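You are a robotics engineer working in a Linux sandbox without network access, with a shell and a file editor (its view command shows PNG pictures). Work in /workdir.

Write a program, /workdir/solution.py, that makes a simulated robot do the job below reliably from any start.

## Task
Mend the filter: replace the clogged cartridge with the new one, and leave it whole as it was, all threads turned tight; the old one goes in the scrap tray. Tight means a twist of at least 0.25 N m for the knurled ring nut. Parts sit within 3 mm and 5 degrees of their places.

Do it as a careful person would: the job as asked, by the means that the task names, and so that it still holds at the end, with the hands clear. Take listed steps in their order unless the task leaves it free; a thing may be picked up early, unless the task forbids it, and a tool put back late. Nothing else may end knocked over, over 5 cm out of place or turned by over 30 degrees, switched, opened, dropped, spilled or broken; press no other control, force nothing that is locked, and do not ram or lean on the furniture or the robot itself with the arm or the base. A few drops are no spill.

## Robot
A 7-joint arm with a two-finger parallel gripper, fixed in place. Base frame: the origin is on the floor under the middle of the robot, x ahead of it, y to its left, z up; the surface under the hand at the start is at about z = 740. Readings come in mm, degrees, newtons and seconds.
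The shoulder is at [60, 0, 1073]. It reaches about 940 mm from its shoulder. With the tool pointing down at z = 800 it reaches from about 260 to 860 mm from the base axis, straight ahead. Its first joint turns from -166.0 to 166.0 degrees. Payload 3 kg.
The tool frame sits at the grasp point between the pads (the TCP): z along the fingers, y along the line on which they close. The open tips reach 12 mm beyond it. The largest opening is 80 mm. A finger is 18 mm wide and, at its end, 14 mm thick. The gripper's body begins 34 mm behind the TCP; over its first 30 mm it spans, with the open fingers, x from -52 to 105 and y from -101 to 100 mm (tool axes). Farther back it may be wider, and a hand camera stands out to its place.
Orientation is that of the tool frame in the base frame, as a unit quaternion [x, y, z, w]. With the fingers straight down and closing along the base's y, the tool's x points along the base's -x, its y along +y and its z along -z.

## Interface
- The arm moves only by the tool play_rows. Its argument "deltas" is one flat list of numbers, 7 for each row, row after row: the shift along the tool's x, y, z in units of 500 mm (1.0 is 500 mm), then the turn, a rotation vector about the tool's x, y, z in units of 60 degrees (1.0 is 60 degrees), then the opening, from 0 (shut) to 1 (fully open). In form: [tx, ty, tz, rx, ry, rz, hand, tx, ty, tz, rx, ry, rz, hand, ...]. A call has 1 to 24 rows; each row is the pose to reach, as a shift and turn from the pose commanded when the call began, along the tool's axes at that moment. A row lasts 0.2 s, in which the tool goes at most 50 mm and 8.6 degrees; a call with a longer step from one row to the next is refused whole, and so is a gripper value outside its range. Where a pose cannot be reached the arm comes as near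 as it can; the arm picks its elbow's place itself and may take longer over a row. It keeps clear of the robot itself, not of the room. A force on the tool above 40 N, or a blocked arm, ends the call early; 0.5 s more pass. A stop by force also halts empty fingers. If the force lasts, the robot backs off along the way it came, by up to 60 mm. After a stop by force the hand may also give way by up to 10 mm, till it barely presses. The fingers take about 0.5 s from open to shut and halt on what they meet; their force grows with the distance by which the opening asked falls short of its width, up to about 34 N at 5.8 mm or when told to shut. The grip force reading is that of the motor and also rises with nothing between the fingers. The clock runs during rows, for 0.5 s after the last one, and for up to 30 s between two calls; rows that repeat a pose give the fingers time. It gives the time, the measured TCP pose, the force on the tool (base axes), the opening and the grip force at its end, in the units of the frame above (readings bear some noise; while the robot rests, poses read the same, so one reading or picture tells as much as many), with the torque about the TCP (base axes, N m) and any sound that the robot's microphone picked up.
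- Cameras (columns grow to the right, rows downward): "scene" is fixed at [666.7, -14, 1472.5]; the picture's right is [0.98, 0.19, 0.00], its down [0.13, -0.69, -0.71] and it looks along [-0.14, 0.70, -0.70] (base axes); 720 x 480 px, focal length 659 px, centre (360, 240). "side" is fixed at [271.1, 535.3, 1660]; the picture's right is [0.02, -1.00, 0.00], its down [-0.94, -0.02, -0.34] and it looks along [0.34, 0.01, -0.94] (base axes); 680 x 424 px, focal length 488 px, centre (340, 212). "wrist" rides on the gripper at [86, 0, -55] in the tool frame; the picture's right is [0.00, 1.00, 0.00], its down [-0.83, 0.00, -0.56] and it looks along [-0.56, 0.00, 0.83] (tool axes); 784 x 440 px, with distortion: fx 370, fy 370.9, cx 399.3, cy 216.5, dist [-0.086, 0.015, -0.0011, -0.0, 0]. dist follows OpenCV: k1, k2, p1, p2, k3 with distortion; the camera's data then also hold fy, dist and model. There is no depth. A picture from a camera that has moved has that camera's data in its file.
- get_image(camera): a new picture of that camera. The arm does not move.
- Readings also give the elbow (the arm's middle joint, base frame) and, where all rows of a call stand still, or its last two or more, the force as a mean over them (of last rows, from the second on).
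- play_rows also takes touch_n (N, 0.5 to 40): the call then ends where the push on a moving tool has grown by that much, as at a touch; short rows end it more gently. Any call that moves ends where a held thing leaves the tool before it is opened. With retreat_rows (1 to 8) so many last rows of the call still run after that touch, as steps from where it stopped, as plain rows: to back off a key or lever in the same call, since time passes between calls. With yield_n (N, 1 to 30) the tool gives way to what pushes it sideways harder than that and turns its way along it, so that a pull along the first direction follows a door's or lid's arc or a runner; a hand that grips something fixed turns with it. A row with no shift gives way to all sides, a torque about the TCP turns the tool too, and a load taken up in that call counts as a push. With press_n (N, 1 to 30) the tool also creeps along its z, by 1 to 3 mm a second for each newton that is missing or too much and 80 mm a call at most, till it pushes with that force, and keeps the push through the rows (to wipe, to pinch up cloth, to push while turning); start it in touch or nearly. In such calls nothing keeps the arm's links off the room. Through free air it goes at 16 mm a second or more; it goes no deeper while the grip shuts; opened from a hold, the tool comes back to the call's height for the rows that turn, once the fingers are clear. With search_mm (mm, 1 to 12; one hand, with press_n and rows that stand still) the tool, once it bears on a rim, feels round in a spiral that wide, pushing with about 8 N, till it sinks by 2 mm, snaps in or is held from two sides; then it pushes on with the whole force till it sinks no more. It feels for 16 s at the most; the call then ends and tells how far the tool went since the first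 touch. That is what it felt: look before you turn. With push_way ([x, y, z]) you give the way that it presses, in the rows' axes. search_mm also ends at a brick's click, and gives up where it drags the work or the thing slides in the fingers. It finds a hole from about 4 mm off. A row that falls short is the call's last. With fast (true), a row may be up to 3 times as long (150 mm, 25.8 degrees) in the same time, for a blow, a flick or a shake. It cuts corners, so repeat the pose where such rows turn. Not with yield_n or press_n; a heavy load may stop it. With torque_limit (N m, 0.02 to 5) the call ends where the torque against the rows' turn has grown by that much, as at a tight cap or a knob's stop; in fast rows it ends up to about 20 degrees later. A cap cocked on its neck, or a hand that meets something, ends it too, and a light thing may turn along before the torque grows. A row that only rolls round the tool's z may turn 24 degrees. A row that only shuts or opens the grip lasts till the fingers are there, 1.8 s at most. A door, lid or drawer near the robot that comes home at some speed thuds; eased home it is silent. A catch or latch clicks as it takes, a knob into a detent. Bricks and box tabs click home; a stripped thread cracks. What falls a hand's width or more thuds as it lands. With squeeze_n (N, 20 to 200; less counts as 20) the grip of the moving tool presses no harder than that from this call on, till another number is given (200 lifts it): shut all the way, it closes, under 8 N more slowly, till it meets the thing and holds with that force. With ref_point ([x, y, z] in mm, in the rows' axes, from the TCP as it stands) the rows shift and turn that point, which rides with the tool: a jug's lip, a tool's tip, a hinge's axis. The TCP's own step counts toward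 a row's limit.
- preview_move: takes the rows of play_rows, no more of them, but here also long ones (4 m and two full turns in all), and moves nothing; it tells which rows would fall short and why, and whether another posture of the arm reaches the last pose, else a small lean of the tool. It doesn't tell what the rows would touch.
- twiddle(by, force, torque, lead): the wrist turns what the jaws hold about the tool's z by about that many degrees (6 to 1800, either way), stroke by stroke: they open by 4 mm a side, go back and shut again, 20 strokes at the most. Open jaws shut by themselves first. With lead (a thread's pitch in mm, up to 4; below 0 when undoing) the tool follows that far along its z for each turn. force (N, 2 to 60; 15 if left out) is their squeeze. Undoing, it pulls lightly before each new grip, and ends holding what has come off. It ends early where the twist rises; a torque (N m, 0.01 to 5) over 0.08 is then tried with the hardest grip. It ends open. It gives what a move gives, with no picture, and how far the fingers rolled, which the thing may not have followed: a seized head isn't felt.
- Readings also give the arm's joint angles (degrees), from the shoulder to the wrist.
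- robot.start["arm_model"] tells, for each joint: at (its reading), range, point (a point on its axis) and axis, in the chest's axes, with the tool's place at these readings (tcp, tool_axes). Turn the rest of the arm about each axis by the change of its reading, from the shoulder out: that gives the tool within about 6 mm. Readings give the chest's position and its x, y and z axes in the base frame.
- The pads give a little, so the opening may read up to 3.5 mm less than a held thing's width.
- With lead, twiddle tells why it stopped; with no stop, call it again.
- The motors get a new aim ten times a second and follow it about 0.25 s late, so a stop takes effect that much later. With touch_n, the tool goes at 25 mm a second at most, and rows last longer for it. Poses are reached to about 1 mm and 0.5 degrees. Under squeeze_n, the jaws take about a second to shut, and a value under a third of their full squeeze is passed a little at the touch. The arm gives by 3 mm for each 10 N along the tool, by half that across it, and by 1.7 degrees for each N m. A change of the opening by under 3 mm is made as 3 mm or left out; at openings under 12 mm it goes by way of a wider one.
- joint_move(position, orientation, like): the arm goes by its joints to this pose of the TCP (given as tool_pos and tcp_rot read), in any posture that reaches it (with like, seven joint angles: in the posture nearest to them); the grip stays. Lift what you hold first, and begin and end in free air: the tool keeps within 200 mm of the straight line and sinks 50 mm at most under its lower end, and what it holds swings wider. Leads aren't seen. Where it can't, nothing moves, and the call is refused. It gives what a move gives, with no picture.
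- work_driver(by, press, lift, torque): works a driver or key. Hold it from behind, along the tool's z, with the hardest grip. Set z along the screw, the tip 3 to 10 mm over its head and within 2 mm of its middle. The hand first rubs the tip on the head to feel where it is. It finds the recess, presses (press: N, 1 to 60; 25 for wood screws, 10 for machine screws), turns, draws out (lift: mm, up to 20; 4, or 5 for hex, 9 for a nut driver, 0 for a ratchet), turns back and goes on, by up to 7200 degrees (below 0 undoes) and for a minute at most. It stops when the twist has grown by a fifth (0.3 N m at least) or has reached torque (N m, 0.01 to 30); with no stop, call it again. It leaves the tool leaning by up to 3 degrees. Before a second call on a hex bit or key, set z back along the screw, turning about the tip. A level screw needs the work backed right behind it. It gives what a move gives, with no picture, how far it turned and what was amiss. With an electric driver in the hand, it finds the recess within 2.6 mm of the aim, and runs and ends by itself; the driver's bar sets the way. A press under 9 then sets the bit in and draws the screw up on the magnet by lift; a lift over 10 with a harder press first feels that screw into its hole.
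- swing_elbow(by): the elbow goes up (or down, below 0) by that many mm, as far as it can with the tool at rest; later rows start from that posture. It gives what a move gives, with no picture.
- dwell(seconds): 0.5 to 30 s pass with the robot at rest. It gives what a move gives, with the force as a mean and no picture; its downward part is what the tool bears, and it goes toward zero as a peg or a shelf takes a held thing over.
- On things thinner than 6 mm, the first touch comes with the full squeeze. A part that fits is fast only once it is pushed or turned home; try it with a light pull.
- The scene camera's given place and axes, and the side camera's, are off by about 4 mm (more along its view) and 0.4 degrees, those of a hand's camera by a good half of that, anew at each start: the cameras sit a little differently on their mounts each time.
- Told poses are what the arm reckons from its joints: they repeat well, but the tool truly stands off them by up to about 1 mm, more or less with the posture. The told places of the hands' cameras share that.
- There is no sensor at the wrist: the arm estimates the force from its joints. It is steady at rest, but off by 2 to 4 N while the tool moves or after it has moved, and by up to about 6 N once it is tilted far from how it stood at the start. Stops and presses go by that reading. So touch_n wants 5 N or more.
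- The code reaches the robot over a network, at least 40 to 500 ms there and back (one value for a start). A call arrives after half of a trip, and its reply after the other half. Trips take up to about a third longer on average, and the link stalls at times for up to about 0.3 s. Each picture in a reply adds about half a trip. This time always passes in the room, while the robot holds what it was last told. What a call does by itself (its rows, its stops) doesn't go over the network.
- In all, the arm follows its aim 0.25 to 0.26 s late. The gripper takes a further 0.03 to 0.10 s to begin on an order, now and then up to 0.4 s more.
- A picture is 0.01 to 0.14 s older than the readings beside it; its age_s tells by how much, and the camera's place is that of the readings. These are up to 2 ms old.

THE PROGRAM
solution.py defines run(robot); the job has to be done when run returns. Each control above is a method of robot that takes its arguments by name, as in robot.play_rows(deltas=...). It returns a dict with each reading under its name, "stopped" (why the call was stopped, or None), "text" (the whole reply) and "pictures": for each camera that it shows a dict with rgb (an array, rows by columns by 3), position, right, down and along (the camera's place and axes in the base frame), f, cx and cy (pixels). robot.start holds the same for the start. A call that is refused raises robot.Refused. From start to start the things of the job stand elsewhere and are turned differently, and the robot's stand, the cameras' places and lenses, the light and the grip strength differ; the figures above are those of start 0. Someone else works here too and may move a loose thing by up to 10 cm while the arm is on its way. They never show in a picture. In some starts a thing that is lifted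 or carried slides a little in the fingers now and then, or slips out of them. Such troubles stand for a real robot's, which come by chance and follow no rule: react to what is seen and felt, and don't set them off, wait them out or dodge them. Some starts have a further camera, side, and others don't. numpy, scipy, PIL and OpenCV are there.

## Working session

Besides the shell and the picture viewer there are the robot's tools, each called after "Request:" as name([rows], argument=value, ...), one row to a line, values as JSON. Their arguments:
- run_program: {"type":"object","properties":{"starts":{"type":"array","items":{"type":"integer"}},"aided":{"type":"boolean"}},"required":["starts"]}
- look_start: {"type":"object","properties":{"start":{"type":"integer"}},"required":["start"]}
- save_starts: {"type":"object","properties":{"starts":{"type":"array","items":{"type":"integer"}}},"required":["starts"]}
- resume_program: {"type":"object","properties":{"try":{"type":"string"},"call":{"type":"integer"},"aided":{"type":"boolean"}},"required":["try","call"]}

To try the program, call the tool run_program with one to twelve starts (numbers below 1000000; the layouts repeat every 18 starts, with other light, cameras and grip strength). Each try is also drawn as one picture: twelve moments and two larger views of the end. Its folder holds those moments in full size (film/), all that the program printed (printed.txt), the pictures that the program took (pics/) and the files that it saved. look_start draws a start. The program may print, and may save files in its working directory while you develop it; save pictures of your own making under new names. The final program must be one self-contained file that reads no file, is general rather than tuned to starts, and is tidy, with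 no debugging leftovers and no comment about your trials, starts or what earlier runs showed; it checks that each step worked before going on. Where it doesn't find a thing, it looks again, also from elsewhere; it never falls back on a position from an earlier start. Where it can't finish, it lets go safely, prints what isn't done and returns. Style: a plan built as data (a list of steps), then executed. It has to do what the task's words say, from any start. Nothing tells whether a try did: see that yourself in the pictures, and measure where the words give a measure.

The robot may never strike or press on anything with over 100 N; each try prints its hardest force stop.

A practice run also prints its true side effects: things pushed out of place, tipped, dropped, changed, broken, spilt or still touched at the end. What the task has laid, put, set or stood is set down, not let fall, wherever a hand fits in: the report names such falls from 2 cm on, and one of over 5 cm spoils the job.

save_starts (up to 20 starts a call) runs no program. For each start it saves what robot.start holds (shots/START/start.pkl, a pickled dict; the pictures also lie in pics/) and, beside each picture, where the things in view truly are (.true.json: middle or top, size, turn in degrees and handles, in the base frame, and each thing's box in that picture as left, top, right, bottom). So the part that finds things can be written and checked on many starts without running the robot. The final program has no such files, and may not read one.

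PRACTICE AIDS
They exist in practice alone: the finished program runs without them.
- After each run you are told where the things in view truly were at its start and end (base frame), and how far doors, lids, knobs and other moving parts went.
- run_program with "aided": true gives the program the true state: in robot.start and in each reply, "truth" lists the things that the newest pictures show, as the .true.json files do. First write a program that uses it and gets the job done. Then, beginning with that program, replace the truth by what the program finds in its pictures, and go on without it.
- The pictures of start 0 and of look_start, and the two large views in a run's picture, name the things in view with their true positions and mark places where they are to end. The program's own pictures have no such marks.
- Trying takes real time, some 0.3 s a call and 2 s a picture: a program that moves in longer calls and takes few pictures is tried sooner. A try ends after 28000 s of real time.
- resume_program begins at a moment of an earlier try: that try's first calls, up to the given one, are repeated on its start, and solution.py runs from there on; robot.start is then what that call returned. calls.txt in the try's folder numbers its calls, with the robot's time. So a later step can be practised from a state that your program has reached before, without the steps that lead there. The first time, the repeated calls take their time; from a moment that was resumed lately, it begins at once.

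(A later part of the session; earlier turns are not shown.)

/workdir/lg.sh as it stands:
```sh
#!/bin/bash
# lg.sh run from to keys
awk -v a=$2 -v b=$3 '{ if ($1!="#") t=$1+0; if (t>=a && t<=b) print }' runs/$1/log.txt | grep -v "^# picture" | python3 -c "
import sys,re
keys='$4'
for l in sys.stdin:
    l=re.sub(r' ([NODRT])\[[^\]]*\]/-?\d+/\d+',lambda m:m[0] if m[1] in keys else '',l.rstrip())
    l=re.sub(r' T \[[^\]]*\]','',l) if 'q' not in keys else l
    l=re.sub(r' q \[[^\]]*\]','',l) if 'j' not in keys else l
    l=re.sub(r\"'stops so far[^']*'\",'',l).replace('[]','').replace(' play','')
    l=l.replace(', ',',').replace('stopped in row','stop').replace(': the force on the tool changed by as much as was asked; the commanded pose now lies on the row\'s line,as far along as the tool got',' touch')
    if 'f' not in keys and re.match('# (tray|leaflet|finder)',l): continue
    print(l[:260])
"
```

```bash
cd /workdir && cat src/70_job.py
```

```text
# ---------------------------------------------------------------- the job

NUT_TILT, NUT_OPENING = 55.0, 72.0
STROKE = 70.0
FIRM_TWIST, LEAST_TWIST = 0.5, 0.36


class Job(Worker):
    """The steps of the repair. Each can be begun again after a trouble."""

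    def __init__(self, robot):
        super().__init__(robot)
        self.undone = 0.0

    def go_high(self, point):
        """Goes over a point, above everything that could be on the bench."""
        arm = self.arm
        height = max(arm.aim[2], ROUGH_BENCH + LOOKOUT)
        arm.move([raised(arm.aim, height - arm.aim[2]), arm.plain([point[0], point[1], height] * np.ones(3))], step=35.0)

    def find_filter(self):
        arm, room = self.arm, self.room
        views = self.look_around()
        for sweep in (0.0, -40.0, 0.0, 40.0, 0.0):
            score, plate = find_box(views, "green", PLATE_SOLID, ROUGH_BENCH)
            if score > 0.2:
                reach = min(apart(plate.foot, arm.shoulder) - 110.0, 650.0)
                self.go_high(arm.shoulder + max(reach, 350.0) * heading(arm.radial(plate.foot)))
                fresh = self.look_around()
                views += fresh
                plate = refine_filter(views, find_box(views, "green", PLATE_SOLID, ROUGH_BENCH)[1])[1]
                NOTE('filter', plate.foot.round(1), round(plate.yaw, 1), total_match([Tally(fresh[0], "green")], plate, [PLATE_SOLID]))
                if total_match([Tally(fresh[0], "green")], plate, [PLATE_SOLID]) > 0.2:
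                    room.filter = plate
                    room.parts["dome"] = Part("dome", room.on_axis(SEAT))
                    self.see_surroundings(views)
                    return
            self.go_high(arm.shoulder + 430.0 * heading(sweep))
            views += self.look_around()
        raise Trouble("the filter is nowhere to be seen")

    def measure_filter(self):
        """Feels for the height and the axis of the dome, and sets the cameras right by them."""
        arm, room = self.arm, self.room
        self.offsets = {camera: np.zeros(3) for camera in self.offsets}
        arm.set_opening(80.0)
        views = {"wrist": next(self.lookouts())[:1]}
        views.update({camera: self.look(camera) for camera in self.fixed_cameras})
        views["wrist"] += self.look_closely(room.on_axis(SEAT + DOME_HEIGHT - 30.0))
        room.filter = refine_filter(views["wrist"], room.filter)[1]
        NOTE('refined', room.filter.foot.round(1), room.filter.yaw)
        top = self.feel_top(room.on_axis(SEAT + DOME_HEIGHT), 14.0)
        if top is None:
            raise Trouble("the dome is not where it showed")
        room.filter.foot[2] = top - SEAT - DOME_HEIGHT
        for _ in range(3):
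            dome = room.parts["dome"] = Part("dome", room.on_axis(SEAT))
            plain = arm.plain(dome.grip_point)
            self.travel(raised(turned(plain, 90.0), 50.0))
            room.filter.foot[:2] = self.pinch_crosswise(dome, turned(plain, 90.0), plain)
            arm.set_opening(2.0 * DOME_RADIUS + FINGER_ROOM)
            self.rise()
            NOTE('felt', room.filter.foot.round(2))
            if apart(room.filter.foot, dome.foot) < 2.5:
                break
        else:
            raise Trouble("the dome's axis could not be felt")
        room.parts.update({kind: Part(kind, room.on_axis(SEAT)) for kind in ("dome", "old")})
        self.offsets = {camera: camera_offset(seen, room.filter) for camera, seen in views.items()}
        NOTE('offsets', self.offsets)

    def find_supplies(self):
        """Makes sure of the tray and the new cartridge before the filter is opened."""
        self.see_surroundings(next(self.lookouts()))
        if self.room.tray is None:
            self.locate_tray()
        if "new" not in self.room.parts:
            self.locate("new")

    # The ring nut. A swing of 0 is where an undoing stroke begins, on the robot's left of the filter.

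    def nut_pose(self, swing, up=0.0, back=6.0):
        yaw = self.arm.radial(self.room.filter.foot) + 265.0 + swing
        height = NUT_TIGHT + 3.0 + max(self.undone, -90.0) / 360.0 * PITCH + up
        return hand_pose(self.room.on_axis(height) - back * heading(yaw), yaw, NUT_TILT)

    @property
    def swing(self):
        return self.arm.aim[3] - self.nut_pose(0.0)[3]

    def swing_rows(self, swing, opening, step=8.0, threading=False):
        """Rows that swing the hand round the dome; while threading, it follows the nut's pitch."""
        angles = np.linspace(self.swing, swing, 1 + max(1, int(np.ceil(abs(swing - self.swing) / step))))[1:]
        return [(self.nut_pose(angle, threading * (angle - self.swing) / 360.0 * PITCH), opening) for angle in angles]

    @contextmanager
    def at_nut(self):
        """Brings the open fingers round the nut, and takes them away again whatever happens."""
        arm = self.arm
        arm.set_opening(NUT_OPENING)
        arm.raise_elbow()
        self.travel(self.nut_pose(0.0, 100.0, 50.0))
        try:
            arm.move([self.nut_pose(0.0, 25.0, 45.0)], step=20.0)
            arm.resync(0.8)
            arm.move([self.nut_pose(0.0)], touch_n=10.0)
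            yield
            self.swing_back(0.0)
        finally:
            arm.set_opening(NUT_OPENING)
            arm.follow([self.nut_pose(self.swing, 25.0, 45.0), self.nut_pose(self.swing, 100.0, 50.0)], step=20.0)
        arm.raise_elbow()

    def stroke(self, swing, step=8.0, **options):
        """Grips the nut and turns it to a swing. Tells whether it went all the way."""
        arm, start = self.arm, self.swing
        rows = arm.shutting(self.nut_pose(start), 2.0 * NUT_RADIUS)[-4:] + self.swing_rows(swing, 0.0, step, threading=True)
        whole = arm.play(rows, **options)
        if not 2.0 * NUT_RADIUS - 5.0 < arm.width < 2.0 * NUT_RADIUS + 3.0:
            raise Trouble("the fingers did not get hold of the nut")
        self.undone += self.swing - start
        return whole

    def swing_back(self, swing):
        arm = self.arm
        here = self.nut_pose(self.swing)
        if not arm.play([(here, arm.opening), (here, NUT_OPENING), *self.swing_rows(swing, NUT_OPENING)]):
            raise Trouble("the hand was stopped on its way round the dome")
        arm.resync(0.25)

    def nut_is_free(self):
        """Pulls lightly on the gripped nut, and tells whether it comes along."""
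        arm, here = self.arm, self.nut_pose(self.swing)
        arm.play([(raised(here, 4.0), 0.0)] * 3)
        free = arm.place[2] - here[2] > 2.5 and arm.force[2] > -5.5
        arm.play([(here, 0.0)] * 2)
        return free

    def clear_the_swing(self):
        """Moves the new cartridge away if it is where the hand swings."""
        room, skin = self.room, hand_skin(NUT_OPENING)
        points = np.vstack([skin @ hand_axes(pose).T + pose[:3] for pose in map(self.nut_pose, np.linspace(0.0, STROKE, 8))])
        if room.parts["new"].distance(points).min() < 10.0:
            self.take(self.locate("new"))
            self.set_aside()

    def undo_nut(self):
        with self.at_nut():
            while self.undone < 9 * 360.0:
                if not self.stroke(STROKE):
                    raise Trouble("the nut does not turn")
                if self.nut_is_free():
                    NOTE('free', self.undone)
                    return
                self.swing_back(0.0)
        raise Trouble("the nut does not come off its thread")

    def start_thread(self):
        free_at = self.undone
        for _ in range(8):
            self.stroke(0.0, torque_limit=0.6)
            caught = not self.nut_is_free()
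            if not caught:
                self.undone = free_at
            self.swing_back(STROKE)
            if caught:
                return
        raise Trouble("the nut does not take its thread")

    def holds_twist(self):
        """Twists the nut a degree or two at a time, and tells whether it bears a tight one's torque."""
        arm = self.arm
        self.swing_back(STROKE)
        arm.play(self.swing_rows(STROKE - 6.0, NUT_OPENING, 1.5))
        idle, rises = arm.twist, []
        while len(rises) < 12 and max(rises, default=0.0) < FIRM_TWIST:
            self.stroke(self.swing - 1.5, 0.75)
            rises.append(arm.twist - idle)
        NOTE('TWIST', idle, np.round(rises, 2), round(self.undone))
        return rises[-1] >= FIRM_TWIST or min(rises[-3:]) >= LEAST_TWIST

    def tighten_nut(self):
        with self.at_nut():
            self.swing_back(STROKE)
            self.start_thread()
            while True:
                if self.undone < -2 * 360.0:
                    raise Trouble("the nut does not go tight")
                if self.undone > 250.0:
                    whole = self.stroke(0.0, torque_limit=0.6)
                else:
                    whole = self.stroke(STROKE - 39.0, 2.0, torque_limit=0.35)
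                if not whole and self.holds_twist():
                    break
                self.swing_back(STROKE)
        if self.undone > 400.0:
            self.undo_nut()
            self.astray.add("dome")
            self.fit("dome")
            raise Trouble("the nut went tight before it was all the way down")

    # The parts

    def lift_off_dome(self):
        dome = self.locate("dome")
        if self.room.filter.holds(dome.middle, PLATE, -25.0):
            self.take(dome)
            self.set_aside()
            if self.room.on_filter(self.locate("dome")):
                raise Trouble("the dome is still on the filter")

    def scrap_old(self):
        room = self.room
        old = self.locate("old")
        if room.in_tray(old.middle):
            return
        self.locate_tray()
        self.take(old)
        tilt = self.arm.aim[4]
        for _ in range(4):
            spot = room.tray.foot + TRAY_FLOOR * UP
            pose, way = self.first_reachable(self.put_poses([(spot, 0.0)], tilt, 1.5), 50.0)
            if pose is None:
                break
            self.travel(pose, way)
            if apart(self.locate_tray().foot, spot) < 12.0 and apart(self.arm.place, pose) < 5.0:
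                self.put_down(pose)
                if room.in_tray(self.locate("old").middle):
                    return
                break
        raise Trouble("the clogged cartridge is not in the tray")

    def lower_onto_filter(self, rim):
        """Brings the held part down on the filter's axis; it first meets its mate at the height rim."""
        arm, room, held = self.arm, self.room, self.held
        seat = room.on_axis(SEAT)
        plain = arm.plain(seat)[3]
        pose = self.resting_pose(seat, np.clip(arm.aim[3], plain - 60.0, plain + 90.0), self.upright_tilt())
        self.travel(raised(pose, room.lowest(pose, self.skin(), 10.0) - pose[2]))
        for height in (25.0, 19.0, 13.0, 8.0):
            if raised(pose, rim - SEAT + height)[2] > arm.aim[2]:
                continue
            if not arm.follow([raised(pose, rim - SEAT + height)], step=4.0, touch_n=6.0):
                break
            NOTE('off', (held.in_room(arm.place, arm.axes).foot - seat).round(2))
            pose[:2] -= 0.7 * (held.in_room(arm.place, arm.axes).foot - seat)[:2]
        else:
            arm.follow([raised(pose, -5.0)], step=1.5, touch_n=6.0)
        self.check_hold()
        NOTE('lowered', held.kind, 'dz %.1f' % (arm.place[2] - pose[2]))
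        if arm.place[2] - pose[2] > 13.0:
            arm.play([(arm.aim, 0.0)] * 2, press_n=8.0, search_mm=4.0)
            arm.trust_reading()
            self.check_hold()
            NOTE('SEARCHED', held.kind, 'dz %.1f' % (arm.place[2] - pose[2]))
        if arm.place[2] - pose[2] > 13.0:
            raise Trouble(f"{NAMES[held.kind]} does not go onto the filter")
        self.release()
        room.parts[held.kind] = Part(held.kind, seat)

    def fit(self, kind):
        """Puts a part on the filter, and feels at its top that it is all the way down."""
        arm, room = self.arm, self.room
        if "old" in room.parts and room.on_filter(room.parts["old"]):
            raise Trouble("the clogged cartridge is still on the filter")
        part = self.locate(kind)
        if not room.on_filter(part):
            self.take_centred(part)
            self.lower_onto_filter(SPIGOT_TOP if kind == "new" else NECK_TOP)
        part = room.parts[kind]
        top, plain = part.along(part.height), arm.plain(part.grip_point)
        for _ in range(3):
            felt = self.feel_top(top, 10.0)
            NOTE('top', kind, felt and round(felt - top[2], 1))
            if felt is None:
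                self.astray.add(kind)
                raise Trouble(f"{NAMES[kind]} is not on the filter")
            if felt - top[2] < 1.8:
                return
            self.travel(raised(turned(plain, 90.0), 60.0))
            self.pinch_crosswise(part, raised(turned(plain, 90.0), felt - top[2]), raised(plain, felt - top[2]))
            arm.set_opening(2.0 * part.radius + FINGER_ROOM)
            self.rise()
        self.take(part)
        raise Trouble(f"{NAMES[kind]} does not sit all the way down")


@dataclass
class Step:
    """What is to be done, the action for it with its arguments, and whether later steps rest on it."""
    task: str
    action: object
    arguments: tuple = ()
    vital: bool = True


PLAN = [
    Step("find the filter", Job.find_filter),
    Step("measure the filter", Job.measure_filter),
    Step("find the new cartridge and the scrap tray", Job.find_supplies),
    Step("make room for the hand beside the filter", Job.clear_the_swing),
    Step("undo the ring nut", Job.undo_nut),
    Step("set the dome and its nut aside", Job.lift_off_dome),
    Step("put the clogged cartridge in the scrap tray", Job.scrap_old, vital=False),
    Step("fit the new cartridge", Job.fit, ("new",)),
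    Step("put the dome and its nut back", Job.fit, ("dome",)),
    Step("turn the ring nut tight", Job.tighten_nut),
    Step("make sure that the clogged cartridge is in the scrap tray", Job.scrap_old, vital=False),
    Step("take the hand clear", Job.step_back, vital=False),
]
ATTEMPTS = 5


def attempt(job, step):
    """Tries a step until it works. Gives None, or what went wrong the last time."""
    fault = None
    for _ in range(ATTEMPTS):
        try:
            NOTE('step', step.task)
            step.action(job, *step.arguments)
            return None
        except (Trouble, job.robot.Refused) as trouble:
            fault = trouble
            print(f"Trouble while trying to {step.task}: {trouble}")
            NOTE('trouble', trouble)
        with suppress(Trouble, job.robot.Refused):
            job.let_go()
    return fault


def run(robot):
    job = Job(robot)
    for number, step in enumerate(PLAN):
        fault = attempt(job, step)
        if fault:
            missed = PLAN[number:] if step.vital else [step]
            print(f"Not done: {'; '.join(each.task for each in missed)} ({fault}).")
            if step.vital:
                return
```

```bash
cd /workdir && ls runs | tail -12; ./lg.sh 015_start6 60 200 j | head -80
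```

```text
011_start3
011_start5
011_start6
011_start7
011_start8
011_start9
013_start4
014_start4
015_start12
015_start2
015_start4
015_start6
60.7 [523.6,-592.2,905.0,173.1,0.0] d [0.4,-0.3,-0.1] F [-0.2,0.1,0.2] w 0.0 g 20.2 q [-57,47,8,71,-6,61,-41] 
62.3 [524.0,-592.1,889.0,173.1,0.0] d [0.0,-0.6,0.2] F [-1.0,1.2,2.4] w 0.0 g 20.6 q [-57,49,8,71,-7,60,-41] {'touch_n': 6.0}
65.7 [524.0,-592.1,861.0,173.1,0.0] d [0.3,-0.2,15.6] F [-0.3,0.1,1.4] w 0.0 g 20.4 q [-57,50,7,71,-7,58,-41] {'touch_n': 6.0} ["stop 13 touch"]
66.7 [524.3,-592.3,901.6,172.9,0.1] d [-0.2,0.3,-0.7] F [0.2,0.5,0.5] w 0.0 g 20.5 q [-57,48,7,71,-6,61,-41] 
69.6 [524.0,-592.1,893.6,218.1,0.0] d [-0.3,0.0,-0.6] F [-0.3,0.3,1.2] w 0.0 g 20.5 q [-62,49,14,71,-13,60,-84] 
71.2 [523.8,-592.1,893.3,218.1,0.0] d [-0.0,0.2,-0.3] F [-0.3,0.3,1.2] w 66.4 g 0.0 q [-62,49,14,71,-13,60,-84] 
72.2 [524.0,-592.1,888.6,218.1,0.0] d [0.0,0.1,0.5] F [-2.0,0.5,1.7] w 66.4 g 0.1 q [-62,49,14,71,-13,60,-84] 
74.7 [524.0,-592.1,843.6,218.1,0.0] d [0.4,0.5,-0.5] F [-3.1,-0.1,1.6] w 66.4 g 0.2 q [-61,53,13,71,-13,56,-83] {'touch_n': 8.0}
77.2 [524.0,-592.1,843.6,218.1,0.0] d [1.0,-0.3,-0.5] F [0.6,-3.7,1.9] w 41.8 g 26.4 q [-61,53,13,71,-13,56,-83] 
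79.5 [524.0,-592.1,843.6,218.1,0.0] d [1.0,-0.3,-0.4] F [-3.3,0.0,1.8] w 65.5 g 0.0 q [-61,53,13,71,-13,56,-83] 
82.9 [524.0,-592.1,843.6,128.1,0.0] d [0.2,0.4,-0.4] F [-0.3,0.3,1.0] w 65.5 g 0.0 q [-50,52,-2,72,2,55,-1] 
85.4 [524.0,-592.1,843.6,128.1,0.0] d [-0.7,-0.5,-0.2] F [-4.3,0.1,1.1] w 41.8 g 26.1 q [-50,52,-2,72,2,55,-1] 
86.8 [524.0,-592.1,843.6,128.1,0.0] d [-0.2,-0.3,0.1] F [-1.2,0.3,1.2] w 65.8 g 0.1 q [-50,52,-2,72,2,55,-1] 
88.0 [524.0,-592.1,885.6,128.1,0.0] d [-0.5,-0.2,-0.4] F [-1.2,0.4,0.0] w 65.8 g 0.1 q [-50,48,-2,72,2,58,-1] 
# felt [ 523.85 -593.3   740.6 ]
# offsets {'wrist': array([-0.25, 2.  , 0.75]),'scene': array([ 7.75,-1.25,-1.25]),'side': array([0.  ,0.25,0.  ])}
# step find the new cartridge and the scrap tray
91.2 [439.0,-508.4,1050.6,126.7,0.0] d [-0.5,-0.2,-0.6] F [-0.8,0.0,0.0] w 65.8 g 0.0 q [-48,15,-5,101,1,63,-1] 
# step make room for the hand beside the filter
# step undo the ring nut
95.2 [438.7,-508.5,1050.3,126.7,0.0] d [-0.2,0.2,0.0] F [-0.6,0.8,0.7] w 71.6 g 0.0 q [-48,15,-5,101,1,63,-1] 
100.1 [565.8,-566.1,896.6,213.0,55.0] d [-30.4,15.3,0.4] F [-0.8,0.2,1.1] w 71.6 g 0.0 q [-36,74,-12,26,-22,103,-55]  ['out of reach,approached as far as the arm can: row 17 (row 17: the arm is stretched; short by 6.0 mm and 3.0 degrees)']
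# trouble a pose is out of the arm's reach
107.2 [431.9,-501.4,1050.6,126.6,0.0] d [-0.5,-0.0,0.4] F [-1.9,1.4,1.0] w 71.6 g 0.2 q [-30,15,-25,102,7,63,-4] 
108.3 elbow [431.7,-501.4,1050.8,126.6,0.0] d [-0.4,-0.2,-0.3] F [-2.1,1.1,1.6] w 71.6 g 0.1 q [-30,15,-25,102,7,63,-4]  ['out of reach,approached as far as the arm can: row 1']
# step undo the ring nut
109.6 [431.7,-501.4,1050.8,126.6,0.0] d [-0.4,-0.2,-0.3] F [-2.0,1.2,1.6] w 71.6 g 0.2 q [-30,15,-25,102,7,63,-4] 
110.7 elbow [431.7,-501.4,1050.8,126.6,0.0] d [-0.4,-0.2,-0.3] F [-2.1,1.2,1.6] w 71.6 g 0.0 q [-30,15,-25,102,7,63,-4]  ['out of reach,approached as far as the arm can: row 1']
115.3 [565.8,-566.1,896.6,213.0,55.0] d [-32.6,16.6,-0.7] F [-2.3,1.2,1.0] w 71.6 g 0.1 q [-33,75,-23,28,-11,102,-57]  ['out of reach,approached as far as the arm can: row 17 (row 17: the arm is stretched; short by 7.0 mm and 3.0 degrees)']
# trouble a pose is out of the arm's reach
118.7 elbow [533.2,-549.5,895.9,193.1,42.1] d [-0.3,0.2,-0.2] F [-1.5,-0.3,1.8] w 71.6 g 0.1 q [-33,75,-23,27,-11,102,-57]  ['out of reach,approached as far as the arm can: row 1']
123.5 [431.9,-501.4,1050.6,126.6,0.0] d [-0.5,0.8,-0.2] F [-1.0,0.3,-0.1] w 71.6 g 0.1 q [-19,17,-37,103,11,63,-7] 
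124.6 elbow [431.7,-501.0,1050.5,126.6,0.0] d [-0.3,0.4,0.0] F [-1.1,0.3,0.1] w 71.6 g 0.1 q [-19,17,-37,103,11,63,-7]  ['out of reach,approached as far as the arm can: row 1']
# step undo the ring nut
125.8 [431.7,-501.0,1050.5,126.6,0.0] d [-0.3,0.4,0.0] F [-1.2,0.3,0.1] w 71.6 g 0.1 q [-19,17,-37,103,11,63,-7] 
126.9 elbow [431.7,-501.0,1050.5,126.6,0.0] d [-0.3,0.4,0.0] F [-1.2,0.4,0.1] w 71.6 g 0.0 q [-19,17,-37,103,11,63,-7]  ['out of reach,approached as far as the arm can: row 1']
131.6 [565.8,-566.1,896.6,213.0,55.0] d [-32.7,16.7,-0.6] F [-2.9,1.6,0.0] w 71.6 g 0.0 q [-32,77,-28,25,-7,103,-58]  ['out of reach,approached as far as the arm can: row 17 (row 17: the arm is stretched; short by 7.0 mm and 3.0 degrees)']
# trouble a pose is out of the arm's reach
135.2 elbow [533.1,-549.4,896.0,192.7,42.1] d [-0.3,-0.1,0.1] F [-2.8,1.9,0.9] w 71.6 g 0.1 q [-32,77,-28,25,-7,103,-58]  ['out of reach,approached as far as the arm can: row 1']
140.0 [431.9,-501.4,1050.6,126.6,0.0] d [-0.5,0.7,0.0] F [-0.3,0.4,1.1] w 71.6 g 0.0 q [-21,16,-34,103,10,63,-6] 
141.1 elbow [431.7,-501.0,1050.6,126.6,0.0] d [-0.5,-0.1,0.3] F [0.1,-0.1,1.0] w 71.6 g 0.1 q [-21,16,-34,103,10,63,-6]  ['out of reach,approached as far as the arm can: row 1']
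# step undo the ring nut
142.3 [431.7,-501.0,1050.6,126.6,0.0] d [-0.5,-0.1,0.3] F [0.1,-0.2,1.0] w 71.6 g 0.0 q [-21,16,-34,103,10,63,-6] 
143.3 elbow [431.7,-501.0,1050.6,126.6,0.0] d [-0.5,-0.1,0.3] F [0.1,-0.1,0.9] w 71.6 g 0.1 q [-21,16,-34,103,10,63,-6]  ['out of reach,approached as far as the arm can: row 1']
147.9 [565.8,-566.1,896.6,213.0,55.0] d [-33.0,15.8,0.1] F [-2.4,1.9,1.7] w 71.6 g 0.0 q [-33,76,-25,25,-10,103,-57]  ['out of reach,approached as far as the arm can: row 17 (row 17: the arm is stretched; short by 7.0 mm and 3.0 degrees)']
# trouble a pose is out of the arm's reach
151.3 elbow [532.8,-550.3,896.7,192.6,42.1] d [0.0,0.1,-0.4] F [-1.9,0.6,1.8] w 71.6 g 0.0 q [-32,75,-25,27,-10,102,-57]  ['out of reach,approached as far as the arm can: row 1']
156.1 [431.9,-501.4,1050.6,126.6,0.0] d [-0.6,-0.8,0.6] F [-1.5,0.5,-0.1] w 71.6 g 0.0 q [-14,19,-43,102,14,64,-9] 
157.5 elbow [431.6,-501.8,1050.9,126.6,0.0] d [-0.2,-0.4,-0.2] F [-1.0,0.3,1.3] w 71.6 g 0.0 q [-27,16,-29,102,8,64,-6]  ['out of reach,approached as far as the arm can: row 1']
# step undo the ring nut
158.7 [431.6,-501.8,1050.9,126.6,0.0] d [0.1,-0.3,-0.2] F [-1.0,-0.4,1.5] w 71.6 g 0.0 q [-27,16,-29,102,8,64,-6] 
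159.8 elbow [431.6,-501.8,1050.9,126.6,0.0] d [0.1,-0.3,-0.2] F [-1.2,-0.3,1.6] w 71.6 g 0.1 q [-27,16,-29,102,8,64,-6]  ['out of reach,approached as far as the arm can: row 1']
164.5 [565.8,-566.1,896.6,213.0,55.0] d [-28.5,15.5,-0.1] F [-2.2,1.8,0.7] w 71.6 g 0.0 q [-30,75,-29,29,-8,101,-60]  ['out of reach,approached as far as the arm can: row 18 (row 18: the arm is stretched; short by 12.0 mm and 7.0 degrees)']
# trouble a pose is out of the arm's reach
167.9 elbow [537.3,-550.6,896.5,196.1,44.0] d [-0.3,-0.2,0.0] F [-2.1,1.7,0.8] w 71.6 g 0.0 q [-30,75,-29,29,-8,101,-60]  ['out of reach,approached as far as the arm can: row 1']
172.7 [431.9,-501.4,1050.6,126.6,0.0] d [0.3,-1.0,0.0] F [-1.1,1.5,-1.2] w 71.6 g 0.0 q [-20,17,-36,102,11,63,-7] 
173.8 elbow [432.1,-501.9,1050.6,126.6,0.0] d [-0.5,-0.2,-0.5] F [-1.8,1.5,0.1] w 71.6 g 0.0 q [-20,17,-36,102,11,63,-7]  ['out of reach,approached as far as the arm can: row 1']
```

```bash
cd /workdir && grep -n '^#' runs/015_start2/log.txt | grep -v picture | grep -v "tray\|leaflet" | cut -c1-200 | sed -n 1,100p; ls runs/015_start2 | head -80 | tr '\n' ' '
```

```text
1:# step find the filter
9:# filter [ 639.3 -146.6  732. ] 270.0 0.3019703350712442
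12:# finder new 6 | 0.05 [ 638.1 -144.6  809.5] 0 | 2.67 [ 777.2 -321.4  759.5] 0 | 2.08 [ 766.2 -315.8  747. ] 151
13:# step measure the filter
25:# refined [ 640.3 -149.6  737. ] 270.0
41:# felt [ 639.96 -149.74  740.6 ]
42:# offsets {'wrist': array([-0.25,  2.  , -2.  ]), 'scene': array([-1.75, -8.  , -1.  ]), 'side': array([ 2.75, -2.25,  0.  ])}
50:# finder new 3 | 0.02 [ 638.  -146.2  818.1] 0 | 1.27 [ 774.2 -320.9  768.1] 0 | 1.21 [ 766.3 -311.9  755.6] 134
51:# step make room for the hand beside the filter
52:# step undo the ring nut
172:# free 2029.9999999999998
177:# step set the dome and its nut aside
178:# take dome [ 640.  -149.7  843.6  165.5    0. ]
186:# aside [ 5.102e+02 -1.498e+02  7.933e+02  1.616e+02 -1.000e-01]
189:# put dome dz -0.1
198:# finder dome 2 | -0.17 [ 647.  -151.4  827.6] 0 | 1.17 [ 511.7 -149.6  777.6] 0 | 0.48 [ 508.2 -145.6  766.1] 115
203:# finder new 4 | -0.14 [ 640.1 -148.2  818.1] 0 | 1.91 [ 776.2 -320.9  768.1] 0 | 1.33 [ 770.2 -307.9  755.6] 111
209:# take old [ 640.  -149.7  830.6  165.5    0. ]
223:# put old dz -0.3
232:# finder old 2 | 0.04 [ 636.6 -155.4  818.1] 0 | 1.41 [582.8 112.  772.1] 0 | 0.83 [595.4 107.4 759.6] -14
237:# finder new 4 | 0.03 [ 647.5 -147.   818.1] 0 | 0.37 [ 777.2 -319.4  768.1] 0 | 0.14 [ 773.1 -311.3  755.6] 123
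238:# finder dome 4 | -0.05 [ 645.2 -155.7  827.6] 0 | 0.66 [ 511.5 -146.9  777.6] 0 | 0.29 [ 502.  -141.4  766.1] -173
239:# step fit the new cartridge
245:# finder new 2 | 0.02 [ 640.  -151.5  818.1] 0 | 1.53 [ 776.4 -321.5  768.1] 0 | 0.97 [ 773.  -324.   755.6] 28
250:# finder dome 4 | -0.13 [ 636.7 -150.   827.6] 0 | 0.52 [ 511.7 -152.3  777.6] 0 | 0.26 [ 517.7 -138.6  766.1] 28
251:# take new [ 776.4 -321.5  780.6   50.8   25. ]
258:# aside [ 534.6 -325.3  780.4   55.6   25.1]
261:# put new dz 14.8
262:# trouble the new cartridge met something on its way down
264:# aside [ 534.6 -325.3  780.4   55.6   25.1]
267:# put new dz 15.1
273:# step fit the new cartridge
279:# finder new 2 | 0.04 [ 642.8 -148.9  818.1] 0 | 1.42 [ 534.9 -325.4  768.1] 0 | 0.61 [ 534.9 -326.9  755.6] 116
284:# finder dome 4 | -0.18 [ 645.1 -155.9  827.6] 0 | 1.46 [ 511.8 -147.9  777.6] 0 | 0.61 [ 513.  -142.3  766.1] 6
296:# off [ 0.12 -0.29 35.6 ]
298:# off [ 0.12 -0.39 30.1 ]
300:# lowered new dz 0.2
309:# top new -0.2
310:# step put the dome and its nut back
316:# finder dome 2 | -0.11 [ 647.6 -150.5  827.6] 0 | 1.16 [ 511.7 -149.4  777.6] 0 | 0.49 [ 508.7 -145.1  766.1] 112
333:# off [-3.00e-02 -2.50e-01  3.34e+01]
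335:# off [-0.33  0.05 26.5 ]
337:# off [-0.13 -0.35 20.7 ]
339:# off [ 0.07 -0.15 16.4 ]
341:# lowered dome dz 2.0
350:# top dome 0.0
351:# step turn the ring nut tight
424:# TWIST -0.23 [0.66] 40
435:# finder old 2 | -0.04 [ 647.7 -151.4  818.1] 0 | 1.42 [582.7 111.9 772.1] 0 | 0.83 [594.2 107.4 759.6] -14
440:# step take the hand clear
calls.txt film film.png log.txt p001_look_wrist.pkl p002_look_scene.pkl p003_look_side.pkl p004_look_wrist.pkl p005_look_scene.pkl p006_look_side.pkl p007_look_wrist.pkl p008_look_scene.pkl p009_look_side.pkl p010_look_scene.pkl p011_look_side.pkl p012_look_wrist.pkl p013_look_wrist.pkl p014_look_wrist.pkl p015_look_scene.pkl p016_look_side.pkl p017_look_wrist.pkl p018_look_wrist.pkl p019_look_scene.pkl p020_look_side.pkl p021_look_wrist.pkl p022_look_scene.pkl p023_look_side.pkl p024_look_wrist.pkl p025_look_scene.pkl p026_look_side.pkl p027_look_wrist.pkl p028_look_wrist.pkl p029_look_scene.pkl p030_look_side.pkl p031_look_wrist.pkl p032_look_wrist.pkl p033_look_scene.pkl p034_look_side.pkl p035_look_wrist.pkl p036_look_wrist.pkl p037_look_scene.pkl p038_look_side.pkl p039_look_wrist.pkl p040_look_wrist.pkl p041_look_scene.pkl p042_look_side.pkl p043_look_wrist.pkl p044_look_wrist.pkl p045_look_scene.pkl p046_look_side.pkl pics printed.txt solution.py 
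```

```bash
cd /workdir && sed -n 250,275p runs/015_start2/log.txt | cut -c1-420
```

```text
# finder dome 4 | -0.13 [ 636.7 -150.   827.6] 0 | 0.52 [ 511.7 -152.3  777.6] 0 | 0.26 [ 517.7 -138.6  766.1] 28
# take new [ 776.4 -321.5  780.6   50.8   25. ]
447.0 play [776.4, -321.5, 850.6, 50.8, 25.0] d [-0.4, -0.4, 0.3] F [-1.2, 0.7, -1.5] T [-0.06, -0.18, -0.01] w 79.5 g 0.1 q [-11, 62, -30, 61, 57, 66, 76]  N[775, -321, 767]/144/0 O[581, 112, 771]/-79/0 D[510, -150, 777]/-93/0 R[510, -149, 749]/135/0 
448.4 play [776.2, -321.7, 850.8, 50.8, 25.0] d [-0.1, -0.5, 0.4] F [-1.4, 0.3, -1.5] T [-0.12, -0.25, 0.03] w 53.7 g 0.1 q [-11, 62, -30, 61, 57, 66, 76]  N[775, -321, 767]/144/0 O[581, 112, 771]/-79/0 D[510, -150, 777]/-93/0 R[510, -149, 749]/135/0 
449.6 play [776.4, -321.5, 825.6, 50.8, 25.0] d [0.0, -0.2, -0.4] F [-1.8, 0.5, -0.1] T [-0.14, -0.26, 0.0] w 53.7 g 0.1 q [-12, 64, -29, 60, 58, 65, 75]  N[775, -321, 767]/144/0 O[581, 112, 771]/-79/0 D[510, -150, 777]/-93/0 R[510, -149, 749]/135/0 
452.2 play [776.4, -321.5, 780.6, 50.8, 25.0] d [-0.3, -0.8, 0.0] F [-1.2, 1.0, -1.1] T [-0.1, -0.35, 0.05] w 53.7 g 0.1 q [-13, 69, -27, 57, 58, 62, 74] {'touch_n': 8.0} N[775, -321, 767]/144/0 O[581, 112, 771]/-79/0 D[510, -150, 777]/-93/0 R[510, -149, 749]/135/0 
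454.1 play [776.4, -321.5, 780.6, 50.8, 25.0] d [-0.3, -0.7, -0.2] F [-1.4, 1.3, -1.2] T [-0.09, -0.37, 0.02] w 30.0 g 45.2 q [-13, 69, -27, 57, 58, 62, 74]  N[776, -322, 768]/145/1 O[581, 112, 771]/-79/0 D[510, -150, 777]/-93/0 R[510, -149, 749]/135/0 
455.5 play [776.4, -321.5, 795.6, 50.8, 25.0] d [-0.3, -0.8, -0.2] F [-2.0, 0.3, -1.7] T [-0.03, -0.29, -0.13] w 28.8 g 39.6 q [-13, 67, -27, 58, 58, 63, 75] {'touch_n': 15.0} N[776, -322, 768]/147/0 O[581, 112, 771]/-79/0 D[510, -150, 777]/-93/0 R[510, -149, 749]/135/0 
# aside [ 534.6 -325.3  780.4   55.6   25.1]
460.1 play [534.6, -325.3, 800.4, 55.6, 25.1] d [-0.1, 0.6, 0.1] F [0.4, 0.9, -0.4] T [-0.16, -0.06, -0.02] w 28.5 g 45.1 q [-7, 37, -33, 114, 61, 53, 41]  N[535, -325, 773]/152/0 O[581, 112, 771]/-79/0 D[510, -150, 777]/-93/0 R[510, -149, 749]/135/0 T[579, 111, 754]/-63/0 
461.7 play [534.6, -325.3, 768.4, 55.6, 25.1] d [0.0, 0.6, 26.8] F [-0.8, 0.2, -0.7] T [-0.08, -0.15, -0.04] w 28.5 g 44.6 q [-8, 38, -32, 114, 62, 53, 40] {'touch_n': 7.0} N[535, -325, 768]/152/0 O[581, 112, 771]/-79/0 D[510, -150, 777]/-93/0 R[510, -149, 749]/135/0 T[579, 111, 754]/-63/0 ["stopped in row 4: the force on the tool changed by as much as was asked; the commanded pose now lies on the row's line, as far 
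# put new dz 14.8
# trouble the new cartridge met something on its way down
465.0 play [534.6, -324.7, 795.6, 55.6, 25.2] d [-0.1, -0.1, -0.4] F [-0.9, 0.1, -1.1] T [-0.09, -0.13, -0.03] w 28.5 g 44.8 q [-8, 38, -32, 114, 62, 53, 40]  N[535, -325, 768]/152/0 O[581, 112, 771]/-79/0 D[510, -150, 777]/-93/0 R[510, -149, 749]/135/0 T[579, 111, 754]/-63/0 
# aside [ 534.6 -325.3  780.4   55.6   25.1]
466.9 play [534.6, -325.3, 800.4, 55.6, 25.1] d [-0.3, 0.0, 0.2] F [-1.2, 0.1, -1.6] T [-0.04, -0.14, 0.07] w 28.5 g 44.3 q [-7, 38, -33, 114, 60, 53, 42]  N[534, -325, 773]/152/1 O[581, 112, 771]/-79/0 D[510, -150, 777]/-93/0 R[510, -149, 749]/135/0 T[579, 111, 754]/-63/0 
468.6 play [534.6, -325.3, 768.4, 55.6, 25.1] d [0.7, -0.5, 27.1] F [-2.1, 0.6, -0.1] T [0.05, -0.18, -0.01] w 28.5 g 44.9 q [-8, 38, -32, 113, 61, 53, 41] {'touch_n': 7.0} N[535, -326, 768]/152/0 O[581, 112, 771]/-79/0 D[510, -150, 777]/-93/0 R[510, -149, 749]/135/0 T[579, 111, 754]/-63/0 ["stopped in row 4: the force on the tool changed by as much as was asked; the commanded pose now lies on the row's line, as far 
# put new dz 15.1
469.9 play [535.3, -325.8, 752.6, 55.5, 25.0] d [-0.4, 0.3, 42.8] F [-1.8, 0.2, -0.4] T [-0.06, -0.35, -0.02] w 28.5 g 45.4 q [-8, 38, -32, 114, 61, 53, 41] {'touch_n': 6.0} N[535, -325, 768]/152/0 O[581, 112, 771]/-79/0 D[510, -150, 777]/-93/0 R[510, -149, 749]/135/0 T[579, 111, 754]/-63/0 ["stopped in row 1: the force on the tool changed by as much as was asked; the commanded pose now lies on the row's line, as far
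471.1 play [534.9, -325.5, 795.4, 55.5, 25.0] d [0.1, 0.0, 0.0] F [-1.9, 0.1, -0.7] T [-0.06, -0.33, -0.03] w 53.4 g 0.1 q [-8, 38, -32, 114, 61, 53, 41]  N[535, -325, 767]/152/0 O[581, 112, 771]/-79/0 D[510, -150, 777]/-93/0 R[510, -149, 749]/135/0 T[579, 111, 754]/-63/0 
472.5 play [534.9, -325.5, 865.6, 55.5, 25.0] d [-0.6, 0.6, -0.7] F [-1.4, 1.1, -2.0] T [-0.11, -0.3, -0.03] w 53.4 g 0.0 q [-5, 29, -36, 116, 54, 56, 47]  N[535, -325, 767]/152/0 O[581, 112, 771]/-79/0 D[510, -150, 777]/-93/0 R[510, -149, 749]/135/0 
473.8 elbow [534.9, -325.5, 865.6, 55.5, 25.0] d [-0.1, 0.5, -0.8] F [-0.8, 0.9, -2.1] T [-0.02, -0.19, 0.03] w 53.4 g 0.0 q [-13, 27, -27, 117, 49, 52, 49]  N[535, -325, 767]/152/0 O[581, 112, 771]/-79/0 D[510, -150, 777]/-93/0 R[510, -149, 749]/135/0 ['out of reach, approached as far as the arm can: row 1']
479.6 play [510.0, -149.7, 1050.6, 161.6, 0.0] d [-0.6, -0.7, 0.0] F [-1.6, 0.7, -1.5] T [-0.07, -0.18, 0.05] w 53.4 g 0.0 q [1, -11, -19, 134, -4, 56, 3]  N[535, -325, 767]/152/0 O[581, 112, 771]/-79/0 D[510, -150, 777]/-93/0 R[510, -149, 749]/135/0 T[579, 111, 754]/-63/0 
# step fit the new cartridge
480.9 play [509.7, -150.1, 1050.6, 161.6, 0.0] d [0.2, -0.1, 0.2] F [-2.1, 0.4, -1.1] T [-0.07, -0.23, 0.0] w 79.5 g 0.1 q [1, -11, -19, 134, -4, 57, 3]  N[535, -325, 767]/152/0 O[581, 112, 771]/-79/0 D[510, -150, 777]/-93/0 R[510, -149, 749]/135/0 T[579, 111, 754]/-63/0 
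484.8 play [535.4, -324.9, 865.6, 190.6, 0.0] d [-0.4, 0.4, -0.8] F [-0.5, 1.2, -0.7] T [-0.18, -0.15, -0.02] w 79.5 g 0.0 q [-18, 23, -16, 121, 10, 36, -52]  N[535, -325, 767]/152/0 O[581, 112, 771]/-79/0 D[510, -150, 777]/-93/0 R[510, -149, 749]/135/0 
```

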